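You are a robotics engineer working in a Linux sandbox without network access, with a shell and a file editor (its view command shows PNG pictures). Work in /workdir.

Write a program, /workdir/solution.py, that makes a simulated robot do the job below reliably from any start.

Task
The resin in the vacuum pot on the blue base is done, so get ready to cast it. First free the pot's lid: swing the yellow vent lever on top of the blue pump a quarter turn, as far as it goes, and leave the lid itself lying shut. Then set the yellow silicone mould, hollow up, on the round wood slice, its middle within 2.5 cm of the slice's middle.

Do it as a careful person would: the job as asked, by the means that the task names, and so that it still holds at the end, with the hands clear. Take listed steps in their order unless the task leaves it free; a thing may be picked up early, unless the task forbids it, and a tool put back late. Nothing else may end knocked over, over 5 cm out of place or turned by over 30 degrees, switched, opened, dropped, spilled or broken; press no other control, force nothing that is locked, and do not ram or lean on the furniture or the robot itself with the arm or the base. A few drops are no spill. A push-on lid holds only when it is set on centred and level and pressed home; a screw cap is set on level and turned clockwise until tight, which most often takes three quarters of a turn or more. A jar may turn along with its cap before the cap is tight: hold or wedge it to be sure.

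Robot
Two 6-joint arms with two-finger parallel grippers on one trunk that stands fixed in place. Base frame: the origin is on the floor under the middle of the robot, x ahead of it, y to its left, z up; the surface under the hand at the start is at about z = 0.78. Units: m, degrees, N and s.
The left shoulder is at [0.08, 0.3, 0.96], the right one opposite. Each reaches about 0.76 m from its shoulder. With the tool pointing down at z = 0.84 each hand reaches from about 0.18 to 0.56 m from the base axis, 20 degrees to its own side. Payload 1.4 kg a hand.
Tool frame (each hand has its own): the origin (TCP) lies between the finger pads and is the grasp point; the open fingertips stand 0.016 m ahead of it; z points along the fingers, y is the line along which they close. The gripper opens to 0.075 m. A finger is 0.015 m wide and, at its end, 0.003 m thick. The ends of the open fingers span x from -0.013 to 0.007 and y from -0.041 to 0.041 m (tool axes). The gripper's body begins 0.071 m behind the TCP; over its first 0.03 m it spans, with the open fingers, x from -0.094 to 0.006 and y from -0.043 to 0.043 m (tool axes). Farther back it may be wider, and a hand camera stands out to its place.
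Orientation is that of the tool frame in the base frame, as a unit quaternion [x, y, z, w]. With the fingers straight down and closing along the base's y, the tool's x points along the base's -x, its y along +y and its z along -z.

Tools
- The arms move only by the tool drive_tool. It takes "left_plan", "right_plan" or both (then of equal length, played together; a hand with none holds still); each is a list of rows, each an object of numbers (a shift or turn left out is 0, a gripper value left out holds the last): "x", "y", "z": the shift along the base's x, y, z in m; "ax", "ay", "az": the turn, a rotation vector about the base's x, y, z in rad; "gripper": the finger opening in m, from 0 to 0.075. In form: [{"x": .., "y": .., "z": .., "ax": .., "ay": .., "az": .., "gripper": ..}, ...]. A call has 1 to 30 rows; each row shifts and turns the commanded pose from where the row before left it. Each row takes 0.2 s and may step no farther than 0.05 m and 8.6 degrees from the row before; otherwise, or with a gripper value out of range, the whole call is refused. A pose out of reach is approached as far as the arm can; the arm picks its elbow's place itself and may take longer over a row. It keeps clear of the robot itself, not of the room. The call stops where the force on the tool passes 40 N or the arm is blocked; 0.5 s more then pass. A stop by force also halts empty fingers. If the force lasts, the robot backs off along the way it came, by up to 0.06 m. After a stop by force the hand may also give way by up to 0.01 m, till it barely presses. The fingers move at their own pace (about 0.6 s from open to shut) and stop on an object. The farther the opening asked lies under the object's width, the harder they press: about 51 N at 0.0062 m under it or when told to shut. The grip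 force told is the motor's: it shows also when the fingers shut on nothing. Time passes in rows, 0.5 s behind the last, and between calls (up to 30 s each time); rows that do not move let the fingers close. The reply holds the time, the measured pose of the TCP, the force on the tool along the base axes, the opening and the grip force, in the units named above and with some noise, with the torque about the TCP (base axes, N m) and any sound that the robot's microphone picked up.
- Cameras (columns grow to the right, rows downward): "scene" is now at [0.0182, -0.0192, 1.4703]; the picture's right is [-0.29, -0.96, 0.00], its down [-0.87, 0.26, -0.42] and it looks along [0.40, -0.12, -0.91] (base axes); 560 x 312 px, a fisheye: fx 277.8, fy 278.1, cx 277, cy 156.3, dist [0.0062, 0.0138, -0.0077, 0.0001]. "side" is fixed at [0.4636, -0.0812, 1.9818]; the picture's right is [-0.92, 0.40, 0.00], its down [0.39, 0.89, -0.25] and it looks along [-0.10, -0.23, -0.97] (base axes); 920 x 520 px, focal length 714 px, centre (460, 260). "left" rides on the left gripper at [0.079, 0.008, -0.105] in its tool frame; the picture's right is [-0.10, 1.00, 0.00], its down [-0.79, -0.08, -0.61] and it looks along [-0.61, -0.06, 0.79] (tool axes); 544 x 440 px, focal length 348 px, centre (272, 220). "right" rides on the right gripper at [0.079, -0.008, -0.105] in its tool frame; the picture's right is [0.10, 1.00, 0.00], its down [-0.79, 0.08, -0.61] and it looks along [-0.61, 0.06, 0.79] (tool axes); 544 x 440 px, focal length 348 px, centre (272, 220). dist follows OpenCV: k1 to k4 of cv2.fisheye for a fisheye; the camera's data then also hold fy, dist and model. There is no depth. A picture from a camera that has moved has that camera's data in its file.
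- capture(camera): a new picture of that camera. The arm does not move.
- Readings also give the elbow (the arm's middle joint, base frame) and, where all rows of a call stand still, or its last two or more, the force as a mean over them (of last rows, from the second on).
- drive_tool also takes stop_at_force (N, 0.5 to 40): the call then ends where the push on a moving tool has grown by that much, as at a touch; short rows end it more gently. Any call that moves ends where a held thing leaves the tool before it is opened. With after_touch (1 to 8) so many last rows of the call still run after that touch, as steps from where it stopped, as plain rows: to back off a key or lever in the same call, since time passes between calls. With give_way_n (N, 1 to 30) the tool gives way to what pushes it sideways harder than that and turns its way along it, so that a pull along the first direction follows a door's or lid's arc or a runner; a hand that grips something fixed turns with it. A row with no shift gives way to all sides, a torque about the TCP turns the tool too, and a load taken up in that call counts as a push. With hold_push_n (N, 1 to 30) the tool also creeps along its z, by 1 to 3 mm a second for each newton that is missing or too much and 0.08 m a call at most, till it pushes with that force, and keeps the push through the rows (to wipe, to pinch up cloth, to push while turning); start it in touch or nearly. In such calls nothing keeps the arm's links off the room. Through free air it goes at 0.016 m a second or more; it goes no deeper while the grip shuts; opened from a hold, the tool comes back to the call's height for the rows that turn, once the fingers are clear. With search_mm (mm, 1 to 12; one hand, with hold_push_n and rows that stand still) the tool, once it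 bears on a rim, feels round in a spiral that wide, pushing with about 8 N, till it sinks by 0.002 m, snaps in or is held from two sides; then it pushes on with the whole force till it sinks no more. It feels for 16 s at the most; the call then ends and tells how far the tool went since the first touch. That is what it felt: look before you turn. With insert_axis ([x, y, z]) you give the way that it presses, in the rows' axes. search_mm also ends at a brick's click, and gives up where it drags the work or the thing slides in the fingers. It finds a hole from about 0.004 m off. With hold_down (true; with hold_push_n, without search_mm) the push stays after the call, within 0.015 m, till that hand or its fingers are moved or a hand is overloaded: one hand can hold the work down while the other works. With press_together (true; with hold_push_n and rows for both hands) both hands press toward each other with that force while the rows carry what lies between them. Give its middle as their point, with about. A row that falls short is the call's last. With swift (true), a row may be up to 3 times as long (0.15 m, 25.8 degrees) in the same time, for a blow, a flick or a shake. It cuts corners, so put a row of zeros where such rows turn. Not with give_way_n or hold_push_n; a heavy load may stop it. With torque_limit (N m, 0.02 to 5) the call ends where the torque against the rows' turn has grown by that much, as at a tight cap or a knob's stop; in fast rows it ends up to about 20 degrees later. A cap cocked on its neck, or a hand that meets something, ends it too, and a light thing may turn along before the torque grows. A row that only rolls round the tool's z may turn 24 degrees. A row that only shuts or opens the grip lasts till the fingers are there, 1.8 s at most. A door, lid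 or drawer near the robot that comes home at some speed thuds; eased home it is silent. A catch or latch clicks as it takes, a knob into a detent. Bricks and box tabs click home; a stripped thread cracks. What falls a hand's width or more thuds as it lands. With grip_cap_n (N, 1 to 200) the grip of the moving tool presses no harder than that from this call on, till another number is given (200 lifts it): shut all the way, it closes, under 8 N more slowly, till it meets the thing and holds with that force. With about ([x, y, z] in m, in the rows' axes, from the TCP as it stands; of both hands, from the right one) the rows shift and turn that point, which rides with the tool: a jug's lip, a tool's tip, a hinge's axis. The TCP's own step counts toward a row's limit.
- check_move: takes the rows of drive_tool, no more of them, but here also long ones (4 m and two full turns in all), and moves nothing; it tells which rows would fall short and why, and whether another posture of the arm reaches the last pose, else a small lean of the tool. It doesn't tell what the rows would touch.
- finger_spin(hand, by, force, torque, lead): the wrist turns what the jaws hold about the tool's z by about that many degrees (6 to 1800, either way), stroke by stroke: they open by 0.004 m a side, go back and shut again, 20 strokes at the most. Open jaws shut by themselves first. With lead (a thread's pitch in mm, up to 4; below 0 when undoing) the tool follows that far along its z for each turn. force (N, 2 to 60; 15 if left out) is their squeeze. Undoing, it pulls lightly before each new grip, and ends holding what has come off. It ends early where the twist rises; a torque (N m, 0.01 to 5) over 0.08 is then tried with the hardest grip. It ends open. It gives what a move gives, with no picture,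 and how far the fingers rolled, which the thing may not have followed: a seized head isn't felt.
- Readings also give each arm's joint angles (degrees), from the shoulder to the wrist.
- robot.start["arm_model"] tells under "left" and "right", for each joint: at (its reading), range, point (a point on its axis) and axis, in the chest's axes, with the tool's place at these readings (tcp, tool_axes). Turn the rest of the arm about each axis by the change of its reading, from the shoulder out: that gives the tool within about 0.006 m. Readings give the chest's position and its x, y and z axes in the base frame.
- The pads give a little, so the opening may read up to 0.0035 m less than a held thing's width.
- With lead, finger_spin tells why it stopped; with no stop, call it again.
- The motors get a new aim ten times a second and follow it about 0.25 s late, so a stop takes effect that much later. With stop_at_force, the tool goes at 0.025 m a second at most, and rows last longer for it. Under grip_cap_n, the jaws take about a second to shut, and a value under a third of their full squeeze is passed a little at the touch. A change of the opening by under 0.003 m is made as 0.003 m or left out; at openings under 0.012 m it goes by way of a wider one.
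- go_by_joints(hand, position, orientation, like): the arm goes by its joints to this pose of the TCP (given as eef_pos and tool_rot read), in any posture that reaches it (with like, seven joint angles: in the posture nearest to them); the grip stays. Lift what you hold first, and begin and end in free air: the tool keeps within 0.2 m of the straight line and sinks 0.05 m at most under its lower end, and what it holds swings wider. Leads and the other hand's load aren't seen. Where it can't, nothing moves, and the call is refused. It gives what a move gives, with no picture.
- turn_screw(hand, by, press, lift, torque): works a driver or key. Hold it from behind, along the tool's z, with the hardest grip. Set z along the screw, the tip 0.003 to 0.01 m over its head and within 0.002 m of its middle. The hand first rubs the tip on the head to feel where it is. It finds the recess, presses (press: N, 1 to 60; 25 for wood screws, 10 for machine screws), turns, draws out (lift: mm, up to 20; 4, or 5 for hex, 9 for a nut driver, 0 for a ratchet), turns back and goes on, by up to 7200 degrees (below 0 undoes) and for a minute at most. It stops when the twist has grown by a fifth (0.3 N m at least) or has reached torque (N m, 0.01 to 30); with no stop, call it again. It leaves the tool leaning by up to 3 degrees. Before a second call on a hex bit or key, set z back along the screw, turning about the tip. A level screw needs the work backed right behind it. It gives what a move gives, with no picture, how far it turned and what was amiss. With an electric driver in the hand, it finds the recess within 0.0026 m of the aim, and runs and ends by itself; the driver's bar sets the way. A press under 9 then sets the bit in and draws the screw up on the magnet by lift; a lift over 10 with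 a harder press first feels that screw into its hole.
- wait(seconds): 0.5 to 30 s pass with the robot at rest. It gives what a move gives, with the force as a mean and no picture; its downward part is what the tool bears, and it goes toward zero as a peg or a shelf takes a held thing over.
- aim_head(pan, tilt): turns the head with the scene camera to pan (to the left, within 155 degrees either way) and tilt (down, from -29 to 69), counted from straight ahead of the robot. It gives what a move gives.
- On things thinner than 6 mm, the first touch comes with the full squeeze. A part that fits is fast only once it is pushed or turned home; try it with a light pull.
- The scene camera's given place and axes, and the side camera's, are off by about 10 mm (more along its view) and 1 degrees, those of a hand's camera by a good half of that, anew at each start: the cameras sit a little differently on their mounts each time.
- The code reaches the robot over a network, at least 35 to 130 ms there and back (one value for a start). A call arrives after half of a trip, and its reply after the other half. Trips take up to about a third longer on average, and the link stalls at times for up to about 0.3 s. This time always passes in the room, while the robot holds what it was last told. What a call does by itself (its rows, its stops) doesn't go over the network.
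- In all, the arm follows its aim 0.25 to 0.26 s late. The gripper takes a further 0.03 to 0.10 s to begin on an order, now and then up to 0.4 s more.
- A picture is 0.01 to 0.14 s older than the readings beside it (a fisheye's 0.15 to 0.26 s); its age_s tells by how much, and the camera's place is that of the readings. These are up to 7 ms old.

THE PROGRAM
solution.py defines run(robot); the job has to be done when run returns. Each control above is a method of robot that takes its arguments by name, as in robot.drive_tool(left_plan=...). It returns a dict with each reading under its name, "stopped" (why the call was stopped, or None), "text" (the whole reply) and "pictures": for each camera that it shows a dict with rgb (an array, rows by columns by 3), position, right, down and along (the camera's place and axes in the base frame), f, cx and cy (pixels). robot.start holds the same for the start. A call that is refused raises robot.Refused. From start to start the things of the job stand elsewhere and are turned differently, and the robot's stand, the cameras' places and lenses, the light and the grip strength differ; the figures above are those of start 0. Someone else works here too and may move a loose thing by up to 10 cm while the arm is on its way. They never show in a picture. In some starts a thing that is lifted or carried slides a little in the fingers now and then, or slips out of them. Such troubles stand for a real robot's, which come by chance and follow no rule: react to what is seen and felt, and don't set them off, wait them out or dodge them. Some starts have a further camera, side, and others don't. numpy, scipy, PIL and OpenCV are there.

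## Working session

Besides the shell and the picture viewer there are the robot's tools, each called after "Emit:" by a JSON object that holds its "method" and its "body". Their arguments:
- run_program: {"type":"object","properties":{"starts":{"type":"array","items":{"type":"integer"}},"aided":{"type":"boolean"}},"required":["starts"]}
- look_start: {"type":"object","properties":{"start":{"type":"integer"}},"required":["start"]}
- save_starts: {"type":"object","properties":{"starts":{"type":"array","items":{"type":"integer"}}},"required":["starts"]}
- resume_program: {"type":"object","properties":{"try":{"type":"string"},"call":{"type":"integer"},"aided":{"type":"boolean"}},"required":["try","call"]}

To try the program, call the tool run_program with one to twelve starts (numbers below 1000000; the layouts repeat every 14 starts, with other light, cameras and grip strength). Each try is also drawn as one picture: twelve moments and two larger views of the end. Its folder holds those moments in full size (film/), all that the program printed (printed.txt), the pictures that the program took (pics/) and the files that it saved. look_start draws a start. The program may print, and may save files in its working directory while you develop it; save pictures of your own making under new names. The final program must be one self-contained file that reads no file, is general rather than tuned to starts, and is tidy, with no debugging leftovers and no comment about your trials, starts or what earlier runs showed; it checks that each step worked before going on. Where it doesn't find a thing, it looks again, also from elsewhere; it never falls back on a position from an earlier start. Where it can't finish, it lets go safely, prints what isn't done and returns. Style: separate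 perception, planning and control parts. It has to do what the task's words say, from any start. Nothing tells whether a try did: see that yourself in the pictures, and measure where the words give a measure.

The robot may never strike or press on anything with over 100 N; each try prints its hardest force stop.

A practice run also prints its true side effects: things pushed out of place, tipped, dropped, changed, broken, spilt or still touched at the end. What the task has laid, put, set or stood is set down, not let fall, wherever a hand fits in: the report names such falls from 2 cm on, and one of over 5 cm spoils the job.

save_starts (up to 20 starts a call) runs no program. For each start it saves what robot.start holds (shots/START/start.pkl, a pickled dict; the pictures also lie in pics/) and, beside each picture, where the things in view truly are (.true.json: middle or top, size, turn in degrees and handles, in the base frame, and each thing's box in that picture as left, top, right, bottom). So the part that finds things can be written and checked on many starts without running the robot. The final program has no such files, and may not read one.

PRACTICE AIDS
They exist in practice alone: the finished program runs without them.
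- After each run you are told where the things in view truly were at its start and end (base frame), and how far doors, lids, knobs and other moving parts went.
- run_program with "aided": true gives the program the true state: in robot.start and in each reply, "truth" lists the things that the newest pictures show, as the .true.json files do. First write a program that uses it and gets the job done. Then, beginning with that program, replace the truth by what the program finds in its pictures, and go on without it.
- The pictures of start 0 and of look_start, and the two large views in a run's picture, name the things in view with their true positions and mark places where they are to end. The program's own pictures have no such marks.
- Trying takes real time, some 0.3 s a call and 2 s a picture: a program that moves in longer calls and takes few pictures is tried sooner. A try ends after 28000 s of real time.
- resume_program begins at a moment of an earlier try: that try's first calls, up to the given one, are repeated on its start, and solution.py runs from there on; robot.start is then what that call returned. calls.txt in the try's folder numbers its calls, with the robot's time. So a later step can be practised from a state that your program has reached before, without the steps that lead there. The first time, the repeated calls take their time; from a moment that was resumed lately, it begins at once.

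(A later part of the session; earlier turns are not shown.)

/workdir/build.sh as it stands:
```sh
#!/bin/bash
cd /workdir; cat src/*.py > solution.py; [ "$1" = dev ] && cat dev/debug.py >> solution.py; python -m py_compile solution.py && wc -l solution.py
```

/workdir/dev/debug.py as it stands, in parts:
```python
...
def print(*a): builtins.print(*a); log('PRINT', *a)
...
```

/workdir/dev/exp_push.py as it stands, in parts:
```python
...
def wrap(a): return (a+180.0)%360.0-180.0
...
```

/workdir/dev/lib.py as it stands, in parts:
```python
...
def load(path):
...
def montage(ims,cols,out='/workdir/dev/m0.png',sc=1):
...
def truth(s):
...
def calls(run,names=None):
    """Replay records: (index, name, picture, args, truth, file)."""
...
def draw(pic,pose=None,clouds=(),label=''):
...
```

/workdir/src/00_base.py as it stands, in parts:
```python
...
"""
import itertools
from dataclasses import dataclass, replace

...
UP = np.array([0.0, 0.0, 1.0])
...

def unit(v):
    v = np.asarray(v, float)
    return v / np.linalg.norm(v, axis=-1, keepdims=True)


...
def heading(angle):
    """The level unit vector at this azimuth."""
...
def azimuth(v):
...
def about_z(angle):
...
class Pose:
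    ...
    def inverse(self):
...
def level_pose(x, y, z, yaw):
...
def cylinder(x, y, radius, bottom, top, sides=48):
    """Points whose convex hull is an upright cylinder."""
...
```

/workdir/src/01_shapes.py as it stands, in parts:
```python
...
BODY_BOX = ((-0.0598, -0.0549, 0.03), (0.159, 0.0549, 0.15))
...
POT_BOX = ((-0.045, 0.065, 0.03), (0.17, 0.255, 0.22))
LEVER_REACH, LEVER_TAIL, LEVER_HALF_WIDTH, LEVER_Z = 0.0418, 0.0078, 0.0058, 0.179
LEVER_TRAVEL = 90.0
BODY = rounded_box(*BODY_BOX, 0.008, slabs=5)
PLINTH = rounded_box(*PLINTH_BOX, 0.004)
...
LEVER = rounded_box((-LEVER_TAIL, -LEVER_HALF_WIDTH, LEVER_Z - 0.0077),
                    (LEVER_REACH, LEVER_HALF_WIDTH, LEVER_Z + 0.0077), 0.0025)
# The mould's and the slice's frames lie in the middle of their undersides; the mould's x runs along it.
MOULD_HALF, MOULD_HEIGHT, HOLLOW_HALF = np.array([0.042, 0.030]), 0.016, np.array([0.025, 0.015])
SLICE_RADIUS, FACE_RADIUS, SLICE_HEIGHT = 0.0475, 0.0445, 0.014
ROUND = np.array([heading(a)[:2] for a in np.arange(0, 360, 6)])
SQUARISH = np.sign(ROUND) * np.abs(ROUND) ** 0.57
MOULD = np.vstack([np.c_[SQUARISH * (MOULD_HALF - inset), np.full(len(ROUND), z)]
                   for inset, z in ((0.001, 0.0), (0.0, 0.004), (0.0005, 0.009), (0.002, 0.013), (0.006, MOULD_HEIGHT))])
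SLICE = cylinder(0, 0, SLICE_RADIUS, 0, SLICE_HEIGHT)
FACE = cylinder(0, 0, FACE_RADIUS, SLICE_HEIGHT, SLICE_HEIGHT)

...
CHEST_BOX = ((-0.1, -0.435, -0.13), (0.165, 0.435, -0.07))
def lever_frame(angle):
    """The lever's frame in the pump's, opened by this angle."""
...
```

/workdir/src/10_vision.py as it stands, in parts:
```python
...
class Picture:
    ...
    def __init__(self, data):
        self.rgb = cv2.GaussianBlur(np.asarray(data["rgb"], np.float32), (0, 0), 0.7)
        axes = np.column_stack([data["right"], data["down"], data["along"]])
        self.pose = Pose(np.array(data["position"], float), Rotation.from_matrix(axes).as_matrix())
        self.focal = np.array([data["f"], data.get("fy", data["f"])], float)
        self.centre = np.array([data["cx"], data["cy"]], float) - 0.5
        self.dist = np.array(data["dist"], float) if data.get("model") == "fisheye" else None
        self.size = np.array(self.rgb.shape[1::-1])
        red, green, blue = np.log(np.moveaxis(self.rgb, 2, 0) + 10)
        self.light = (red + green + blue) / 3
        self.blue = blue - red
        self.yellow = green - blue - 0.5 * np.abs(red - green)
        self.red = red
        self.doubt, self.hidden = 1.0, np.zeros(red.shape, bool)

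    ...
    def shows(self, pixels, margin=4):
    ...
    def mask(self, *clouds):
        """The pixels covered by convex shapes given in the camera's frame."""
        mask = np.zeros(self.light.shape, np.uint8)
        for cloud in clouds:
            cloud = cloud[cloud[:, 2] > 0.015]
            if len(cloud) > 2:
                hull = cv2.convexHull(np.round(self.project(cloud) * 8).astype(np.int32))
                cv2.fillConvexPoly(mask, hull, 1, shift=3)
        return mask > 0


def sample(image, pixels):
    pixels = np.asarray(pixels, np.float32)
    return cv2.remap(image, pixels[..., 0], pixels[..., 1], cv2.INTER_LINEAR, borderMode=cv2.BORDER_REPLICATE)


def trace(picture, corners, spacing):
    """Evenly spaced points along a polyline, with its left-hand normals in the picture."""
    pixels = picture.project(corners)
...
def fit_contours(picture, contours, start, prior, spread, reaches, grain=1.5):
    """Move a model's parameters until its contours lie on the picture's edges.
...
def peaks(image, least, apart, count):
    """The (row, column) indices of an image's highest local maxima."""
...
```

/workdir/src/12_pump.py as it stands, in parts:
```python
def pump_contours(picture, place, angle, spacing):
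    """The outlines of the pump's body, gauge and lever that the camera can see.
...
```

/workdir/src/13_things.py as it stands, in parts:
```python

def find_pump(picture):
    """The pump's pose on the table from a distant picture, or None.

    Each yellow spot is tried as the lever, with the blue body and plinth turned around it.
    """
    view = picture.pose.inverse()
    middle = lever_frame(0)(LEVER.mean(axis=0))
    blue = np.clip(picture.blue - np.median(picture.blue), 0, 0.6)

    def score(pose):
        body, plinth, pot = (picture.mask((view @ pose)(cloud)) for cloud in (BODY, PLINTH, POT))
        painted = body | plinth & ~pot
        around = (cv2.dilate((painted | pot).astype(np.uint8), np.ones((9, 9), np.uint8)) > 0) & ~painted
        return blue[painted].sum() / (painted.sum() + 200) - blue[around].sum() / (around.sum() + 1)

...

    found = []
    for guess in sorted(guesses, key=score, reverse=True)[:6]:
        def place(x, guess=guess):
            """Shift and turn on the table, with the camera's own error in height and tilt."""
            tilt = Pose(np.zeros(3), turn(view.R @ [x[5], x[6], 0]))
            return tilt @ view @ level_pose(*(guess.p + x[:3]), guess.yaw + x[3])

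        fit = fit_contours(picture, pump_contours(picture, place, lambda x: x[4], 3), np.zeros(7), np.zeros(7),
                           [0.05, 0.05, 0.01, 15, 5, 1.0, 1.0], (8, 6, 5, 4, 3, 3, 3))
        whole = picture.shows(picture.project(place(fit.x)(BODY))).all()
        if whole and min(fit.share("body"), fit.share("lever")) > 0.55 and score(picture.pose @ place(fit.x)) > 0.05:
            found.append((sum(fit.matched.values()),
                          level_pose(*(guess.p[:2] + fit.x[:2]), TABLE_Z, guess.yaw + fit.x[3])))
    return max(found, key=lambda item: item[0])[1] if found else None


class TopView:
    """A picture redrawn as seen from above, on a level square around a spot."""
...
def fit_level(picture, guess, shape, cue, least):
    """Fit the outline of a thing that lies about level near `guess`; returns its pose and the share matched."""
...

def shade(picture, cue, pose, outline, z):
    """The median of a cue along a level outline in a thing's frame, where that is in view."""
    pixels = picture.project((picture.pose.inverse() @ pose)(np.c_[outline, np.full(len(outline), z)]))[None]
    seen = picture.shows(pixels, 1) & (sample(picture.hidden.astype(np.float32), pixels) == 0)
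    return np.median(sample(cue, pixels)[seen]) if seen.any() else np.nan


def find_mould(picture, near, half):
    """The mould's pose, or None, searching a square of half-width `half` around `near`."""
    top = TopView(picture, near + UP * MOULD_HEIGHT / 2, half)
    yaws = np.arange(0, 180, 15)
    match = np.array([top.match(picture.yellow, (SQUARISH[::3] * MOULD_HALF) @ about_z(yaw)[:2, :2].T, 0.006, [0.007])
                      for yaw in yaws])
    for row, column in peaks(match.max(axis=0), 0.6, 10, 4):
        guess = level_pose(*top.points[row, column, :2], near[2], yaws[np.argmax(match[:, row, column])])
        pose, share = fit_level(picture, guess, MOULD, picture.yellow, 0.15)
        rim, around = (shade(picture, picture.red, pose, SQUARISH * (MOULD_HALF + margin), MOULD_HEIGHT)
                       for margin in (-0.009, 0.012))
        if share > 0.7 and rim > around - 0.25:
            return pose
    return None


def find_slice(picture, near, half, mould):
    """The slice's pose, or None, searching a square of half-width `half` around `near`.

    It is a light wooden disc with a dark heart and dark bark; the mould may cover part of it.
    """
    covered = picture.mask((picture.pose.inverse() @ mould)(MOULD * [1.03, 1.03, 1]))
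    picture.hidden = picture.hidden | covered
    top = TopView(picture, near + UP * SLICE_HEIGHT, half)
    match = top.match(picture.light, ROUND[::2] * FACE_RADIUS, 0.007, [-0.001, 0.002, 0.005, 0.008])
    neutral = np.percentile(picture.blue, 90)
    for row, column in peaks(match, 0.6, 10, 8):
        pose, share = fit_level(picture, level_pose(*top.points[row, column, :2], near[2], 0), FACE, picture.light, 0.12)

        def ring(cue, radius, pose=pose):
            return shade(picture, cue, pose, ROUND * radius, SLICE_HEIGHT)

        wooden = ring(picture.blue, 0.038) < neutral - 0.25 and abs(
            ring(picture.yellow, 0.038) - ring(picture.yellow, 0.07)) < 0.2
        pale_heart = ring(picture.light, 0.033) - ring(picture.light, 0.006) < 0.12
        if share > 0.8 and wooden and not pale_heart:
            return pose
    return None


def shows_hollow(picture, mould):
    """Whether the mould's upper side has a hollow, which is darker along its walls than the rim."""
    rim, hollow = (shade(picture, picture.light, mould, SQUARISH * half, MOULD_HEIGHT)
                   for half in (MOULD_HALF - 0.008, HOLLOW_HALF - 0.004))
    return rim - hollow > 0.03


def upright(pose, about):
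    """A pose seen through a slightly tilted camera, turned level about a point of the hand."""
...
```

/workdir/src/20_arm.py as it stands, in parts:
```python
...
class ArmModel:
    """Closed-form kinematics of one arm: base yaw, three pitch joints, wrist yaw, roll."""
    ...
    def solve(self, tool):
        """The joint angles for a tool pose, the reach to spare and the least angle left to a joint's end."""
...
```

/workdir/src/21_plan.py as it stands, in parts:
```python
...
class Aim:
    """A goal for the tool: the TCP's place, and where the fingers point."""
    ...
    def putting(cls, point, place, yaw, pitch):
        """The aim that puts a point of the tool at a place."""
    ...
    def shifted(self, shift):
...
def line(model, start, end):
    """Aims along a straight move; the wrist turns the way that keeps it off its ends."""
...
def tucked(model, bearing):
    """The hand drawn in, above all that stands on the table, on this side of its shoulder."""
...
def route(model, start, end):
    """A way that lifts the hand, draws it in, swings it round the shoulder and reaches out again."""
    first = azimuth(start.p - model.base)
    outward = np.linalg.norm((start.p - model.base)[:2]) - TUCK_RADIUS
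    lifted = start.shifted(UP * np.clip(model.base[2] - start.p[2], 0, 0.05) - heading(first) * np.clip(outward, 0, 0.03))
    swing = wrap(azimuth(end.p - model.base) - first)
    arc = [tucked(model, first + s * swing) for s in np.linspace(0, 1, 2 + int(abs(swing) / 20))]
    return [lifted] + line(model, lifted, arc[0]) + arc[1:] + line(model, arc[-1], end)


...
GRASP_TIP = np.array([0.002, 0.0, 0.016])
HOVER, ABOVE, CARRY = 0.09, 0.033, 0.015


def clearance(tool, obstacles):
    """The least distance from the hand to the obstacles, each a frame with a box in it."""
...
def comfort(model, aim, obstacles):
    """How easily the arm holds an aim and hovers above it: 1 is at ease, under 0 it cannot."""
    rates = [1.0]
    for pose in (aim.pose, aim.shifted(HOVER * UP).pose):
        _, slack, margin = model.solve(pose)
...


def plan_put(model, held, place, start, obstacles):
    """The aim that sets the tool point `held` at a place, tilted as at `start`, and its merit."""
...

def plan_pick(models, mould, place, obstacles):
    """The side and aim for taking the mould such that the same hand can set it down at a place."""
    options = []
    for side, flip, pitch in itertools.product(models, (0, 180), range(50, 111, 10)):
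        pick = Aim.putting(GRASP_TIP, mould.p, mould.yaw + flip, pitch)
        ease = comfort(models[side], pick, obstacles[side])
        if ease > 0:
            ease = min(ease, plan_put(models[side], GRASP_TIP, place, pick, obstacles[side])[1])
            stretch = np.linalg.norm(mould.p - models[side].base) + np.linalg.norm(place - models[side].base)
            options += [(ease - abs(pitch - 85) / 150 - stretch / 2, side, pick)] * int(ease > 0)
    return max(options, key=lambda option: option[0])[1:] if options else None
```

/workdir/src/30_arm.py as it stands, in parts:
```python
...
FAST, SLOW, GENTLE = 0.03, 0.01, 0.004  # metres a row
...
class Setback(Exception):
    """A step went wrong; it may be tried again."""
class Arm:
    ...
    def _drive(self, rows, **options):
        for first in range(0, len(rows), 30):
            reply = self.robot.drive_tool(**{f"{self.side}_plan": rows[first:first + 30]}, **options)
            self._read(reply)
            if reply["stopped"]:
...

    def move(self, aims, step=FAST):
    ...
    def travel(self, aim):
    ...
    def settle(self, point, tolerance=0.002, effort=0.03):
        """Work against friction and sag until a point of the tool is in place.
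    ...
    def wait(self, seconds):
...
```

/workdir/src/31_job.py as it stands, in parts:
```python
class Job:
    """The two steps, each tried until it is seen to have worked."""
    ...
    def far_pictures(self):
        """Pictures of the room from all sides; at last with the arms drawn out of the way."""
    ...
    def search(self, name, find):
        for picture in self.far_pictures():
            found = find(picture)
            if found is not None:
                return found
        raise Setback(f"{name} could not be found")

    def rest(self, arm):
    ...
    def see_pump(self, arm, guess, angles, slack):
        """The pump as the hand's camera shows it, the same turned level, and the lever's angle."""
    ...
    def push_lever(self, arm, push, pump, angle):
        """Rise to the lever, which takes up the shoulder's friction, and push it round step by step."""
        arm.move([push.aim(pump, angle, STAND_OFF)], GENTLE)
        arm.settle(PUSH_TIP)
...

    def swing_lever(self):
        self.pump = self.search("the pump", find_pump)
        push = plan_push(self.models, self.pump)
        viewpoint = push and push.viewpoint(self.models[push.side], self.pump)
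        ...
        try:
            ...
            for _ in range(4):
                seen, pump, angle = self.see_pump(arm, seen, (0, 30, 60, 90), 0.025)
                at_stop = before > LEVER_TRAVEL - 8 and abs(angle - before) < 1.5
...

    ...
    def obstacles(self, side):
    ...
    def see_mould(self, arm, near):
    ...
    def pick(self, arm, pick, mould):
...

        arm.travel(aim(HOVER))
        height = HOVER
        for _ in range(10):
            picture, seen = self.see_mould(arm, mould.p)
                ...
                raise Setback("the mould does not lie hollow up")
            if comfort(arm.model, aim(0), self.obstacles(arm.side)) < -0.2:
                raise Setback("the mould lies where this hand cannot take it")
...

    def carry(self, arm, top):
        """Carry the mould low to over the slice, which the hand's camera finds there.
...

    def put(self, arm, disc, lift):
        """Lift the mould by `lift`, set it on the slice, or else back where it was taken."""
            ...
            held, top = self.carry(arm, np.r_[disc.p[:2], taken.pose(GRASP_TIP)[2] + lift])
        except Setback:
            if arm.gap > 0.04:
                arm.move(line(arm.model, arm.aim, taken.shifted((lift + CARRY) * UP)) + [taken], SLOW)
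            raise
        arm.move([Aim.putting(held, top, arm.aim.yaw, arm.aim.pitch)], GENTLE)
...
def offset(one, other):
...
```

```bash
cd /workdir/dev; cat > t_m3.py <<'E'
from lib import *
for run in sys.argv[1:]:
  out=[]
  for n,name,picture,args,T,f in calls(os.path.basename(run),['find_mould']):
    near,half=args
    top = TopView(picture, near + UP * MOULD_HEIGHT / 2, half)
    yaws = np.arange(0, 180, 15)
    match = np.array([top.match(picture.yellow, (SQUARISH[::3] * MOULD_HALF) @ about_z(yaw)[:2, :2].T, 0.006, [0.007]) for yaw in yaws])
    for row, column in peaks(match.max(axis=0), 0.6, 10, 1):
        guess = level_pose(*top.points[row, column, :2], near[2], yaws[np.argmax(match[:, row, column])])
        pose, share = fit_level(picture, guess, MOULD, picture.yellow, 0.15)
        out.append(f'{shade(picture,picture.yellow,pose,SQUARISH*(MOULD_HALF-.009),MOULD_HEIGHT):.2f}/{shade(picture,picture.yellow,pose,SQUARISH*(MOULD_HALF+.012),MOULD_HEIGHT):.2f}')
  print(run,*out[:16])
E
python t_m3.py 012_start10 012_start0 012_start1 012_start3 011_start0 011_start1 011_start3
cat > t_m4.py <<'E'
from lib import *
ims=[]
for s,c in ((10,'left'),):pass
pic=[p for n,name,p,a,T,f in calls('012_start10',['find_mould']) if n==76][0]
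near=[a for n,name,p,a,T,f in calls('012_start10',['find_mould']) if n==76][0][0]
Y=np.clip(pic.yellow*255,0,255).astype(np.uint8)
im=cv2.cvtColor(Y,cv2.COLOR_GRAY2BGR)
guess=level_pose(.389,.222,.801,76)
pose,share=fit_level(pic,guess,MOULD,pic.yellow,.15); print(share,pose.p)
montage([draw(pic,pose,(MOULD,)),im],2,sc=1.6)
E
python t_m4.py
```

```text
012_start10 0.77/0.27 0.86/0.34 0.87/0.34 0.87/0.32 0.88/0.31 0.87/0.32 0.87/0.32 0.77/0.28 0.87/0.35 0.86/0.34 0.88/0.33 0.87/0.32 0.86/0.32 0.89/0.32
012_start0 0.73/0.23 0.77/0.23 0.77/0.23 0.77/0.23 0.78/0.23 0.78/0.22 0.78/0.23
012_start1 0.72/0.25 0.72/0.20 0.69/0.20 0.68/0.22 0.71/0.16 0.73/0.16 0.72/0.16 0.72/0.15 0.73/0.17
012_start3 0.76/0.27 0.78/0.27 0.78/0.25 0.79/0.26 0.81/0.28 0.80/0.27 0.80/0.27 0.80/0.27 0.80/0.27 0.80/0.27 0.75/0.26 0.78/0.27 0.78/0.26 0.80/0.26 0.81/0.27 0.80/0.28
011_start0 0.72/0.23 0.77/0.23 0.78/0.23 0.77/0.23 0.77/0.23 0.78/0.21 0.70/0.23 0.71/0.23 0.70/0.23
011_start1 0.72/0.25 0.71/0.20 0.78/0.23 0.73/0.21 0.68/0.21 0.75/0.22 0.70/0.24 0.66/0.19 0.64/0.19 0.63/0.20 0.63/0.19 0.57/0.15 0.57/0.15 0.76/0.24
011_start3 0.75/0.27 0.78/0.27 0.77/0.24 0.75/0.26 0.78/0.26 0.74/0.26 0.76/0.26 0.75/0.27 0.79/0.26 0.74/0.26 0.76/0.26 0.75/0.26 0.79/0.25 0.74/0.26 0.77/0.26 0.75/0.26
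0.8064516129032258 [0.387 0.223 0.803]
```

View /workdir/dev/m0.png

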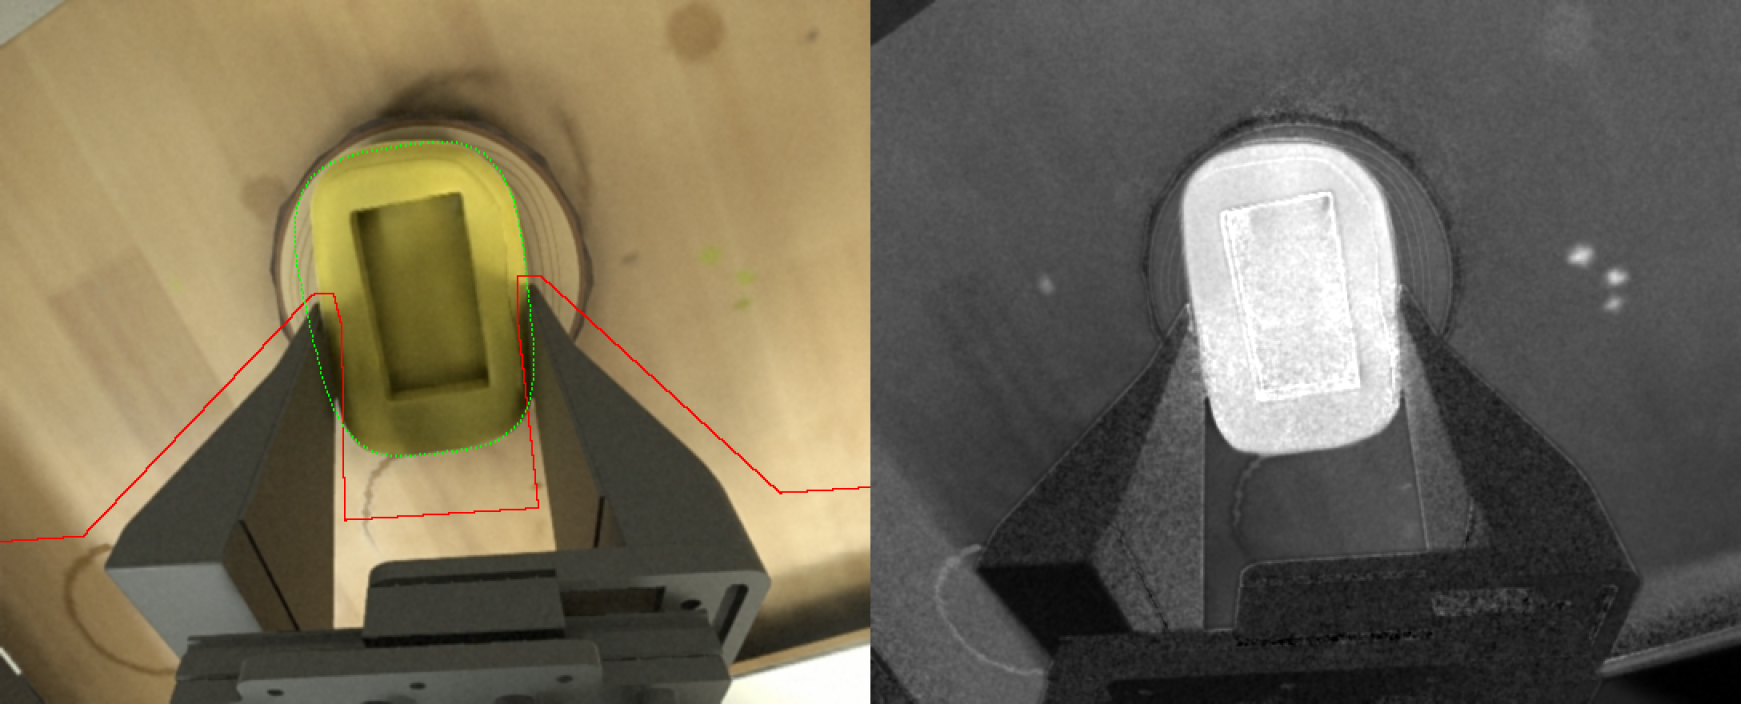

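```bash
cd /workdir/dev; cat > t_mc.py <<'E'
from lib import *
from multiprocessing import Pool
def one(s):
    rng=np.random.default_rng(s)
    d=pickle.load(open(f'shots/{s}/start.pkl','rb')); T=truth(s)
    M={k:ArmModel(d,k) for k in ('left','right')}
    ob=[(level_pose(0,0,.96,0),CHEST_BOX),(T['pump'],BODY_BOX),(T['pump'],POT_BOX)]
    bad=[];n=0
    for k in range(24):
        sh=heading(k*15)*0.09
        for which in 'ms':
            m,w=T['mould'],T['slice']
            if which=='m': m=level_pose(*(m.p+sh),m.yaw+rng.uniform(-20,20))
            else: w=w.shifted(sh)
            if min(m.p[0],w.p[0])<0.21 or offset(m,w)<.09: continue
            n+=1
            if plan_pick(M,m,w.p+.014*UP,dict(left=ob,right=ob)) is None: bad.append((which,np.round((m if which=='m' else w).p[:2],2).tolist(),round(wrap(m.yaw,180))))
    return f"{s} mould {T['mould'].p[:2]} {wrap(T['mould'].yaw,180):.0f} slice {T['slice'].p[:2]} {len(bad)}/{n} {bad}"
print(*Pool(2).map(one,range(14)),sep='\n')
E
time python t_mc.py; cd ..; grep -h "mould \[" runs/011_start*/log.txt runs/012_start{0,1}/log.txt | sed 's/.*mould/mould/' | uniq | head -60
```

```text
0 mould [ 0.374 -0.099] 30 slice [ 0.39  -0.237] 0/36 []
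1 mould [0.381 0.172] -46 slice [0.294 0.327] 0/43 []
2 mould [ 0.299 -0.016] 31 slice [ 0.363 -0.168] 0/39 []
3 mould [0.23  0.075] -20 slice [0.247 0.209] 0/20 []
4 mould [0.333 0.123] -12 slice [0.527 0.14 ] 8/48 [('s', [0.62, 0.14], -12), ('s', [0.61, 0.16], -12), ('s', [0.6, 0.18], -12), ('s', [0.55, 0.05], -12), ('s', [0.57, 0.06], -12), ('s', [0.59, 0.08], -12), ('s', [0.6, 0.09], -12), ('s', [0.61, 0.12], -12)]
5 mould [0.323 0.018] -71 slice [0.393 0.15 ] 2/38 [('m', [0.24, 0.04], -82), ('m', [0.23, 0.02], -74)]
6 mould [0.261 0.126] 12 slice [0.391 0.081] 0/31 []
7 mould [ 0.255 -0.141] -34 slice [ 0.42  -0.194] 0/36 []
8 mould [0.362 0.184] -21 slice [0.548 0.14 ] 0/48 []
9 mould [0.288 0.034] 43 slice [ 0.4   -0.156] 3/45 [('m', [0.24, 0.11], 24), ('m', [0.21, 0.08], 42), ('m', [0.21, -0.01], 62)]
10 mould [0.231 0.275] -47 slice [0.394 0.23 ] 0/31 []
11 mould [ 0.235 -0.183] 62 slice [ 0.359 -0.261] 2/29 [('m', [0.21, -0.27], 62), ('m', [0.23, -0.27], 75)]
12 mould [0.302 0.163] 72 slice [0.415 0.19 ] 5/34 [('m', [0.24, 0.23], 86), ('m', [0.22, 0.19], 74), ('m', [0.21, 0.16], 56), ('m', [0.22, 0.14], 62), ('m', [0.22, 0.12], 69)]
13 mould [ 0.475 -0.044] 9 slice [ 0.356 -0.121] 0/38 []
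mould [0.374, -0.099, 0.788] -60.0 tilt 0
mould [381.2 -99.8 767. ] yaw 26.2 up [ 0.2 -0. ]
mould [0.374, -0.099, 0.788] -60.0 tilt 0
mould [378.3 -96.4 781.2] yaw 29.3 up [-0.1 -1.1]
mould [-4.7  3.4 91.9]
mould [0.374, -0.099, 0.788] -60.0 tilt 0
mould [376.5 -96.5 781.3] yaw 29.3 up [-0.  -1.8]
mould [ 1.4 -1.5 33.6]
mould [0.374, -0.099, 0.788] -60.0 tilt 0
mould [376.2 -95.5 780.9] yaw 29.0 up [-0.4 -2.3]
mould [ 0.6 -2.6  0.9]
mould [0.375, -0.101, 0.818] -60.0 tilt 2
mould [380.1 -95.  806.7] yaw 28.3 up [-2.3 -3.1]
mould [-2.6 -0.3  5.6]
mould [0.382, -0.235, 0.823] -60.0 tilt 2
mould [ 387.1 -232.4  810.9] yaw 28.0 up [-2.1 -2.9]
mould [-2.5 -0.5  5.3]
mould [ 394.9 -243.3  776.9] yaw 25.5 up [ 0.1 -0. ]
mould [ 395.6 -243.9  775.7] yaw 26.7 up [ 0.1 -0.1]
mould [ 395.9 -244.1  775.5] yaw 26.9 up [ 0.1 -0.1]
mould [0.386, -0.239, 0.802] -60.0 tilt 0
mould [0.381, 0.172, 0.788] -136.0 tilt 0
mould [395.8 184.2 770.9] yaw 133.8 up [0.2 0.1]
mould [0.381, 0.172, 0.788] -136.0 tilt 0
mould [379.4 179.5 779. ] yaw 131.8 up [-0.1  0.1]
mould [ -4.1 -10.7  92.5]
mould [0.465, 0.199, 0.788] -130.0 tilt 0
mould [465.  203.6 781.5] yaw 133.1 up [-1.3  0.4]
mould [41.3 78.9 33.4]
mould [0.465, 0.199, 0.788] -130.0 tilt 0
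mould [464.6 204.7 780.8] yaw 137.4 up [ 0.7 -1.7]
mould [-0.2  0.6 33. ]
mould [0.465, 0.199, 0.788] -130.0 tilt 0
mould [465.  202.1 781.6] yaw 137.3 up [ 1.1 -3.3]
mould [-0.1 -2.5 -0.9]
mould [0.467, 0.201, 0.82] -130.0 tilt 1
mould [482.2 216.7 773.7] yaw 141.9 up [0.1 0.1]
mould [0.465, 0.201, 0.788] -130.0 tilt 0
mould [461.2 204.7 777.2] yaw 137.8 up [-0.2  0.6]
mould [ -5.8 -22.   95.6]
mould [0.465, 0.201, 0.788] -130.0 tilt 0
mould [464.  203.4 777.8] yaw 137.1 up [ 0.6 -3.3]
mould [ 5.9 -0.7 33. ]
mould [0.465, 0.201, 0.788] -130.0 tilt 0
mould [465.2 201.9 777.9] yaw 136.8 up [ 0.4 -3.2]
mould [-0.   0.2  0.7]
mould [0.464, 0.199, 0.814] -131.0 tilt 2
mould [466.9 197.4 800.7] yaw 136.8 up [-0.8 -1.3]
mould [ 3.6 -1.2  4.9]
mould [0.293, 0.343, 0.821] -140.0 tilt 2
mould [292.2 339.3 807.3] yaw 127.0 up [-1.6 -0.7]
mould [ 3.4 -0.9  4.9]
mould [0.292, 0.331, 0.823] -141.0 tilt 2
mould [291.  326.  808.6] yaw 126.6 up [-2.  -0.7]
mould [ 3.7 -1.3  5. ]
mould [300.4 347.8 780.5] yaw 130.7 up [0.1 0.1]
mould [0.294, 0.331, 0.802] -140.0 tilt 0
mould [0.23, 0.075, 0.788] 70.0 tilt 0
mould [222.8  81.  763.6] yaw 155.3 up [0.1 0. ]
mould [0.23, 0.075, 0.788] 70.0 tilt 0
real	0m33.884s
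user	0m59.866s
sys	0m0.142s
```

```bash
cd /workdir/dev; cat > t_mc2.py <<'E'
from lib import *
cases=[(4,'s',.62,.14,-12),(4,'s',.55,.05,-12),(4,'s',.6,.09,-12),(5,'m',.24,.04,-82),(5,'m',.23,.02,-74),(9,'m',.24,.11,24),(9,'m',.21,.08,42),(9,'m',.21,-.01,62),(11,'m',.21,-.27,62),(11,'m',.23,-.27,75),(12,'m',.24,.23,86),(12,'m',.22,.19,74),(12,'m',.21,.16,56),(12,'m',.22,.14,62)]
for s,which,x,y,yaw in cases:
    d=pickle.load(open(f'shots/{s}/start.pkl','rb')); T=truth(s)
    M={k:ArmModel(d,k) for k in ('left','right')}
    ob=[(level_pose(0,0,.96,0),CHEST_BOX),(T['pump'],BODY_BOX),(T['pump'],POT_BOX)]
    m,w=T['mould'],T['slice']
    if which=='m': m=level_pose(x,y,.78,yaw)
    else: w=level_pose(x,y,.78,0)
    O=[]
    for side,flip,pitch in itertools.product(M,(0,180),range(40,131,10)):
        pick=Aim.putting(GRASP_TIP,m.p,m.yaw+flip,pitch); c=comfort(M[side],pick,ob); p=plan_put(M[side],GRASP_TIP,w.p+.014*UP,pick,ob)[1]
        O.append((round(min(c,p),2),round(c,2),round(p,2),side,flip,pitch,np.round([M[side].solve(pick.pose)[1]*1000,M[side].solve(pick.pose)[2],1000*clearance(pick.pose,ob),1000*clearance(pick.shifted(HOVER*UP).pose,ob)])))
    print(s,which,x,y,yaw,'both',max(O,key=lambda o:o[0]),'\n       pick',max(O,key=lambda o:o[1]))
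print(M['left'].range)
E
python t_mc2.py; grep -h "t=.*mould \[" ../runs/011_start3/log.txt | sed 's/.*mould/mould/' | uniq | head -5
```

```text
4 s 0.62 0.14 -12 both (np.float64(-0.03), np.float64(-0.03), np.float64(0.26), 'left', 180, 60, array([283.,  35.,   9.,  38.])) 
       pick (np.float64(-1.52), 1.0, np.float64(-1.52), 'left', 180, 80, array([200.,  57.,  47.,  88.]))
4 s 0.55 0.05 -12 both (np.float64(-0.03), np.float64(-0.03), np.float64(0.85), 'left', 180, 60, array([283.,  35.,   9.,  38.])) 
       pick (np.float64(-0.91), 1.0, np.float64(-0.91), 'left', 180, 80, array([200.,  57.,  47.,  88.]))
4 s 0.6 0.09 -12 both (np.float64(-0.03), np.float64(-0.03), np.float64(0.3), 'left', 180, 60, array([283.,  35.,   9.,  38.])) 
       pick (np.float64(-1.47), 1.0, np.float64(-1.47), 'left', 180, 80, array([200.,  57.,  47.,  88.]))
5 m 0.24 0.04 -82 both (np.float64(-0.04), np.float64(-0.04), np.float64(0.95), 'left', 0, 110, array([96., 23.,  9., 35.])) 
       pick (np.float64(-0.04), np.float64(-0.04), np.float64(0.95), 'left', 0, 110, array([96., 23.,  9., 35.]))
5 m 0.23 0.02 -74 both (np.float64(-0.21), np.float64(-0.21), np.float64(0.93), 'left', 0, 110, array([79., 19.,  4., 26.])) 
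       pick (np.float64(-0.21), np.float64(-0.21), np.float64(0.93), 'left', 0, 110, array([79., 19.,  4., 26.]))
9 m 0.24 0.11 24 both (np.float64(0.34), np.float64(0.63), np.float64(0.34), 'left', 0, 130, array([155.,  29.,  73.,  56.])) 
       pick (np.float64(0.08), 1.0, np.float64(0.08), 'left', 0, 120, array([180.,  38.,  53.,  56.]))
9 m 0.21 0.08 42 both (np.float64(0.2), np.float64(0.2), np.float64(0.23), 'left', 0, 130, array([224.,  50.,  32.,  16.])) 
       pick (np.float64(0.2), np.float64(0.2), np.float64(0.23), 'left', 0, 130, array([224.,  50.,  32.,  16.]))
9 m 0.21 -0.01 62 both (np.float64(-0.18), np.float64(-0.18), np.float64(0.26), 'left', 0, 130, array([265.,  15.,   5.,   8.])) 
       pick (np.float64(-0.18), np.float64(-0.18), np.float64(0.26), 'left', 0, 130, array([265.,  15.,   5.,   8.]))
11 m 0.21 -0.27 62 both (np.float64(-0.18), np.float64(-0.18), np.float64(0.93), 'right', 0, 130, array([215.,  33.,   5.,   8.])) 
       pick (np.float64(-0.18), np.float64(-0.18), np.float64(0.93), 'right', 0, 130, array([215.,  33.,   5.,   8.]))
11 m 0.23 -0.27 75 both (np.float64(-0.03), np.float64(-0.03), np.float64(0.95), 'right', 0, 130, array([220.,  36.,   9.,  22.])) 
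       pick (np.float64(-0.03), np.float64(-0.03), np.float64(0.95), 'right', 0, 130, array([220.,  36.,   9.,  22.]))
12 m 0.24 0.23 86 both (np.float64(-0.05), np.float64(-0.05), np.float64(1.0), 'left', 0, 130, array([302.,  30.,   8.,  12.])) 
       pick (np.float64(-0.05), np.float64(-0.05), np.float64(1.0), 'left', 0, 130, array([302.,  30.,   8.,  12.]))
12 m 0.22 0.19 74 both (np.float64(-0.32), np.float64(-0.32), np.float64(0.98), 'left', 0, 130, array([305.,  29.,   0.,  14.])) 
       pick (np.float64(-0.32), np.float64(-0.32), np.float64(0.98), 'left', 0, 130, array([305.,  29.,   0.,  14.]))
12 m 0.21 0.16 56 both (np.float64(0.0), np.float64(0.0), np.float64(0.97), 'left', 0, 130, array([272.,  38.,  13.,  10.])) 
       pick (np.float64(0.0), np.float64(0.0), np.float64(0.97), 'left', 0, 130, array([272.,  38.,  13.,  10.]))
12 m 0.22 0.14 62 both (np.float64(0.16), np.float64(0.16), np.float64(0.97), 'left', 0, 130, array([281.,  35.,  15.,  18.])) 
       pick (np.float64(0.16), np.float64(0.16), np.float64(0.97), 'left', 0, 130, array([281.,  35.,  15.,  18.]))
[[-148.  173.]
 [ -88.  118.]
 [   2.  175.]
 [ -88.   88.]
 [   2.  178.]
 [-118.  118.]]
mould [0.23, 0.075, 0.788] 70.0 tilt 0
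mould [0.221, -0.001, 0.788] 65.0 tilt 0
```

```bash
cd /workdir; python - <<'E'
import re
def sub(path, old, new):
    s=open(path).read(); assert s.count(old)==1,(path,old,s.count(old)); open(path,'w').write(s.replace(old,new))
sub('src/10_vision.py','        self.red = red\n','')
sub('src/10_vision.py','''        return mask > 0


def sample''','''        return mask > 0

    def without(self, covered):
        """The same picture with more pixels hidden."""
        other = copy.copy(self)
        other.hidden = self.hidden | covered
        return other


def sample''')
sub('src/00_base.py','import itertools\n','import copy\nimport itertools\n')
sub('src/13_things.py','''        rim, around = (shade(picture, picture.red, pose, SQUARISH * (MOULD_HALF + margin), MOULD_HEIGHT)
                       for margin in (-0.009, 0.012))
        if share > 0.7 and rim > around - 0.25:
''','''        if share > 0.6 and middling(shades(picture, picture.yellow, pose, RIM, MOULD_HEIGHT)) > 0.45:
''')
sub('src/13_things.py','''def shade(picture, cue, pose, outline, z):
    """The median of a cue along a level outline in a thing's frame, where that is in view."""
''','''def shades(picture, cue, pose, outline, z):
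    """A cue's values along a level outline in a thing's frame; NaN where that is not in view."""
''')
sub('src/13_things.py','''    return np.median(sample(cue, pixels)[seen]) if seen.any() else np.nan
''','''    return np.where(seen, sample(cue, pixels), np.nan)


def middling(values):
    """The median of the values that are known."""
    return np.nanmedian(values) if np.isfinite(values).any() else np.nan
''')
sub('src/13_things.py','''    covered = picture.mask((picture.pose.inverse() @ mould)(MOULD * [1.03, 1.03, 1]))
    picture.hidden = picture.hidden | covered
''','''    picture = picture.without(picture.mask((picture.pose.inverse() @ mould)(MOULD * [1.03, 1.03, 1])))
''')
sub('src/13_things.py','return shade(picture, cue, pose, ROUND * radius, SLICE_HEIGHT)','return middling(shades(picture, cue, pose, ROUND * radius, SLICE_HEIGHT))')
sub('src/13_things.py','''    rim, hollow = (shade(picture, picture.light, mould, SQUARISH * half, MOULD_HEIGHT)
                   for half in (MOULD_HALF - 0.008, HOLLOW_HALF - 0.004))
    return rim - hollow > 0.03
''','''    rim, hollow = (shades(picture, picture.light, mould, outline, MOULD_HEIGHT) for outline in (RIM, HOLLOW))
    return middling(rim - hollow) > 0.03
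''')
sub('src/01_shapes.py','MOULD_HALF, MOULD_HEIGHT, HOLLOW_HALF = np.array([0.042, 0.030]), 0.016, np.array([0.025, 0.015])','MOULD_HALF, MOULD_HEIGHT = np.array([0.042, 0.030]), 0.016')
sub('src/01_shapes.py','SLICE = cylinder(0, 0, SLICE_RADIUS, 0, SLICE_HEIGHT)\n','RIM, HOLLOW = SQUARISH * (MOULD_HALF - 0.009), SQUARISH * [0.021, 0.011]\n')
E
grep -n "SLICE\b" src/*.py; cd dev; cat > t_hol.py <<'E'
from lib import *
for run in sys.argv[1:]:
  out=[]
  for n,name,p,args,T,f in calls(os.path.basename(run),['shows_hollow']):
    rim,hol=(shades(p,p.light,args[0],o,MOULD_HEIGHT) for o in (RIM,HOLLOW))
    out.append(f'{middling(rim-hol):.2f}/{np.nanpercentile(rim-hol,75):.2f}')
  print(run,*out)
E
python t_hol.py 012_start{0,1,3,10} 011_start{0,1,3}
cat > t_fp.py <<'E'
from lib import *
from multiprocessing import Pool
def one(a):
    s,cam=a; T=truth(s); pic=load(f'shots/{s}/pics/000_{cam}'); out=[]
    m=find_mould(pic,*Job.WORK_AREA); w=find_slice(pic,*Job.WORK_AREA,m or T['mould'])
    for k,p in (('mould',m),('slice',w)):
        if p is None: out.append(f'{cam} {s} {k} None')
        elif offset(p,T[k])>0.05 or (k!='slice' and abs(wrap(p.yaw-T[k].yaw,180))>9): out.append(f'{cam} {s} {k} WRONG {p.p}')
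    for k,f in (('mould',lambda p:find_mould(p,*Job.WORK_AREA)),('slice',lambda p:find_slice(p,*Job.WORK_AREA,m or T['mould']))):
        r=f(pic.without(pic.mask((pic.pose.inverse()@T[k])(cylinder(0,0,.085,0,.02)))))
        if r is not None: out.append(f'{cam} {s} {k} FALSE {r.p}')
    return out
print(' | '.join(sum(Pool(2).map(one,[(s,c) for c in ('scene','side') for s in range(60) if os.path.exists(f'shots/{s}/pics/000_{c}.png')]),[])))
E
time python t_fp.py
```

```text
012_start0 0.24/0.29 0.28/0.36
012_start1 0.22/1.13 0.25/1.19
012_start3 0.18/0.38 0.15/0.41 0.22/0.43 0.33/0.48 0.32/0.43 0.39/0.50 0.37/0.53
012_start10 0.25/0.65 0.27/0.70 0.74/0.91
011_start0 0.25/0.33
011_start1 0.22/1.14 0.30/1.17
011_start3 0.17/0.40 0.17/0.25 0.15/0.29 0.14/0.26
scene 11 mould None | scene 20 mould WRONG [0.259 0.124 0.78 ]
real	1m8.222s
user	1m37.474s
sys	0m31.172s
```

```bash
cd /workdir; python - <<'E'
def sub(path, old, new):
    s=open(path).read(); assert s.count(old)==1,(path,old,s.count(old)); open(path,'w').write(s.replace(old,new))
# pump from afar with any lever angle
sub('src/13_things.py','''def find_pump(picture):
    """The pump's pose on the table from a distant picture, or None.
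''','''def find_pump(picture, angle):
    """The pump's pose on the table from a distant picture, or None; its lever stands near `angle`.
''')
sub('src/13_things.py','middle = lever_frame(0)(LEVER.mean(axis=0))','middle = lever_frame(angle)(LEVER.mean(axis=0))')
sub('src/13_things.py','''        fit = fit_contours(picture, pump_contours(picture, place, lambda x: x[4], 3), np.zeros(7), np.zeros(7),
                           [0.05, 0.05, 0.01, 15, 5, 1.0, 1.0], (8, 6, 5, 4, 3, 3, 3))
''','''        fit = fit_contours(picture, pump_contours(picture, place, lambda x: angle + x[4], 3), np.zeros(7),
                           np.zeros(7), [0.05, 0.05, 0.01, 15, 8, 1.0, 1.0], (8, 6, 5, 4, 3, 3, 3))
''')
sub('src/31_job.py','''        self.pump = self.search("the pump", find_pump)
''','''        self.pump = self.search("the pump", lambda picture: first(find_pump(picture, angle) for angle in LEVER_ANGLES))
''')
sub('src/31_job.py','self.see_pump(arm, seen, (0, 30, 60, 90), 0.025)','self.see_pump(arm, seen, LEVER_ANGLES, 0.025)')
sub('src/01_shapes.py','LEVER_TRAVEL = 90.0\n','LEVER_TRAVEL, LEVER_ANGLES = 90.0, (0, 30, 60, 90)\n')
sub('src/31_job.py','''        for picture in self.far_pictures():
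            found = find(picture)
            if found is not None:
                return found
        raise Setback(f"{name} could not be found")
''','''        found = first(map(find, self.far_pictures()))
        if found is None:
            raise Setback(f"{name} could not be found")
        return found
''')
sub('src/00_base.py','''def unit(v):''','''def first(results):
    """The first result that is not None, if any."""
    return next((result for result in results if result is not None), None)


def unit(v):''')
sub('src/21_plan.py','''    first = azimuth(start.p - model.base)''','''    bearing = azimuth(start.p - model.base)''')
sub('src/21_plan.py','''    lifted = start.shifted(UP * np.clip(model.base[2] - start.p[2], 0, 0.05) - heading(first) * np.clip(outward, 0, 0.03))
    swing = wrap(azimuth(end.p - model.base) - first)
    arc = [tucked(model, first + s * swing)''','''    rise = np.clip(model.base[2] - start.p[2], 0, 0.05)
    lifted = start.shifted(UP * rise - heading(bearing) * np.clip(outward, 0, 0.03))
    swing = wrap(azimuth(end.p - model.base) - bearing)
    arc = [tucked(model, bearing + s * swing)''')
sub('src/30_arm.py','''        for first in range(0, len(rows), 30):
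            reply = self.robot.drive_tool(**{f"{self.side}_plan": rows[first:first + 30]}, **options)
''','''        for done in range(0, len(rows), 30):
            reply = self.robot.drive_tool(**{f"{self.side}_plan": rows[done:done + 30]}, **options)
''')
# lever preload
sub('src/31_job.py','''        """Rise to the lever, which takes up the shoulder's friction, and push it round step by step."""
''','''        """Push the lever round step by step.

        The stroke draws the arm in, and the hand dips where the joints turn back; so they are
        made to turn back first, in free air.
        """
        arm.move([arm.aim.shifted(0.006 * heading(arm.aim.yaw))], GENTLE)
''')
# planner
sub('src/21_plan.py','HOVER, ABOVE, CARRY = 0.09, 0.033, 0.015\n','HOVER, ABOVE, CARRY = 0.09, 0.033, 0.015\nLEAST_COMFORT = -0.3\n')
sub('src/21_plan.py','1 is at ease, under 0 it cannot.','1 is at ease, 0 is tight.')
sub('src/21_plan.py','''    for side, flip, pitch in itertools.product(models, (0, 180), range(50, 111, 10)):''','''    for side, flip, pitch in itertools.product(models, (0, 180), range(55, 121, 5)):''')
sub('src/21_plan.py','''        if ease > 0:
''','''        if ease > LEAST_COMFORT:
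''')
sub('src/21_plan.py','''            options += [(ease - abs(pitch - 85) / 150 - stretch / 2, side, pick)] * int(ease > 0)
''','''            if ease > LEAST_COMFORT:
                options.append((min(ease, 0.6) - abs(pitch - 85) / 100 - stretch / 2, side, pick))
''')
sub('src/31_job.py','''        arm.travel(aim(HOVER))
        height = HOVER
''','''        obstacles = self.obstacles(arm.side)
        least = min(comfort(arm.model, pick, obstacles) - 0.6, 0)
        arm.travel(aim(HOVER))
        height = HOVER
''')
sub('src/31_job.py','''comfort(arm.model, aim(0), self.obstacles(arm.side)) < -0.2:''','''comfort(arm.model, aim(0), obstacles) < least:''')
s=open('src/31_job.py').read()
a=s.index('    def carry('); b=s.index('    def put(')
s=s[:a]+'''    def look_past_mould(self, arm, held, top):
        """The tool point under the held mould's middle, and the middle of the slice's face if it shows."""
        picture, mould = self.see_mould(arm, arm.pose(held))
        held = arm.pose.inverse()(mould.p)
        if np.linalg.norm(held - GRASP_TIP) > 0.04 or arm.gap < 0.04:
            raise Setback("the mould has slipped from the fingers")
        disc = find_slice(picture, top - SLICE_HEIGHT * UP, 0.16, mould)
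        return held, disc and upright(disc, mould.p).p + SLICE_HEIGHT * UP

    def look_from_aside(self, arm, held, top):
        """Take the mould out of the camera's way to find the slice."""
        for aim in side_steps(arm.model, arm.aim, self.obstacles(arm.side)):
            arm.move([aim], SLOW)
            arm.settle(held, 0.003)
            seen = self.look_past_mould(arm, held, top)[1]
            if seen is not None:
                return seen
        raise Setback("the slice is not where it was")

    def carry(self, arm, top):
        """Carry the mould low to over the slice, which the hand's camera finds there.

        Returns the tool point under the mould's middle and the middle of the slice's face.
        """
        held, sighted = GRASP_TIP, False
        for _ in range(6):
            goal, merit = plan_put(arm.model, held, top + CARRY * UP, arm.aim, self.obstacles(arm.side))
            if merit < LEAST_COMFORT:
                raise Setback("the slice lies where this hand cannot reach it")
            arm.move(line(arm.model, arm.aim, goal), SLOW)
            arm.settle(held, 0.003)
            held, seen = self.look_past_mould(arm, held, top)
            if seen is not None:
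                top = seen
            elif not sighted:
                top = self.look_from_aside(arm, held, top)
            sighted = True
            if np.linalg.norm((top - arm.pose(held))[:2]) < 0.006:
                return held, top
        raise Setback("the mould could not be lined up with the slice")

'''+s[b:]
open('src/31_job.py','w').write(s)
sub('src/21_plan.py','''def plan_pick(''','''def side_steps(model, aim, obstacles):
    """Aims beside this one from which the hand's camera sees past what the hand holds, the easiest first."""
    aims = [aim.shifted(0.06 * heading(aim.yaw + side)) for side in (65, -65, 0)]
    rated = sorted(((comfort(model, step, obstacles), step) for step in aims), key=lambda pair: -pair[0])
    return [step for ease, step in rated if ease > LEAST_COMFORT]


def plan_pick(''')
sub('src/31_job.py','''        except Setback:
            if arm.gap > 0.04:
''','''        except Setback:
            arm.wait(1.5)
            if arm.gap > 0.04:
''')
E
./build.sh dev; cd dev; python t_plan.py | grep -v route; python t_mc.py
```

```text
1226 solution.py
0 Push(side='right', yaw=62, pitch=30) [-0.047 -0.084  0.255] | right 30 85 1.0 put 30 1.0 0.6s
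1 Push(side='left', yaw=10, pitch=10) [-0.107  0.039  0.25 ] | left -46 85 1.0 put -56 0.98 0.4s
2 Push(side='right', yaw=62, pitch=30) [-0.047 -0.084  0.255] | right 31 85 0.69 put 31 1.0 0.6s
3 Push(side='right', yaw=52, pitch=0) [-0.138 -0.108  0.247] | left -20 110 0.62 put 30 0.92 0.6s
4 Push(side='right', yaw=52, pitch=0) [-0.138 -0.108  0.247] | left -12 75 0.81 put -12 0.57 0.6s
5 Push(side='right', yaw=52, pitch=0) [-0.138 -0.108  0.247] | left -71 85 1.0 put -71 1.0 0.7s
6 Push(side='right', yaw=52, pitch=0) [-0.138 -0.108  0.247] | left 12 105 0.84 put 62 0.92 0.3s
7 Push(side='right', yaw=62, pitch=30) [-0.047 -0.084  0.255] | right -34 105 0.74 put -74 0.93 0.3s
8 Push(side='right', yaw=52, pitch=0) [-0.138 -0.108  0.247] | left -21 70 1.0 put -21 0.64 0.4s
9 Push(side='right', yaw=62, pitch=30) [-0.047 -0.084  0.255] | right 43 85 0.65 put 43 1.0 0.7s
10 Push(side='right', yaw=40, pitch=0) [-0.146 -0.105  0.247] | left -47 110 0.67 put -97 0.92 0.4s
11 Push(side='right', yaw=62, pitch=30) [-0.047 -0.084  0.255] | right 62 120 0.48 put 92 0.95 0.4s
12 Push(side='right', yaw=40, pitch=0) [-0.146 -0.105  0.247] | left -108 85 1.0 put -108 1.0 0.7s
13 Push(side='right', yaw=62, pitch=30) [-0.047 -0.084  0.255] | right 9 75 0.76 put 9 1.0 0.4s
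0 mould [ 0.374 -0.099] 30 slice [ 0.39  -0.237] 0/36 []
1 mould [0.381 0.172] -46 slice [0.294 0.327] 0/43 []
2 mould [ 0.299 -0.016] 31 slice [ 0.363 -0.168] 0/39 []
3 mould [0.23  0.075] -20 slice [0.247 0.209] 0/20 []
4 mould [0.333 0.123] -12 slice [0.527 0.14 ] 0/48 []
5 mould [0.323 0.018] -71 slice [0.393 0.15 ] 0/38 []
6 mould [0.261 0.126] 12 slice [0.391 0.081] 0/31 []
7 mould [ 0.255 -0.141] -34 slice [ 0.42  -0.194] 0/36 []
8 mould [0.362 0.184] -21 slice [0.548 0.14 ] 0/48 []
9 mould [0.288 0.034] 43 slice [ 0.4   -0.156] 1/45 [('m', [0.21, -0.01], 62)]
10 mould [0.231 0.275] -47 slice [0.394 0.23 ] 0/31 []
11 mould [ 0.235 -0.183] 62 slice [ 0.359 -0.261] 1/29 [('m', [0.21, -0.27], 62)]
12 mould [0.302 0.163] 72 slice [0.415 0.19 ] 1/34 [('m', [0.22, 0.19], 74)]
13 mould [ 0.475 -0.044] 9 slice [ 0.356 -0.121] 0/38 []
```

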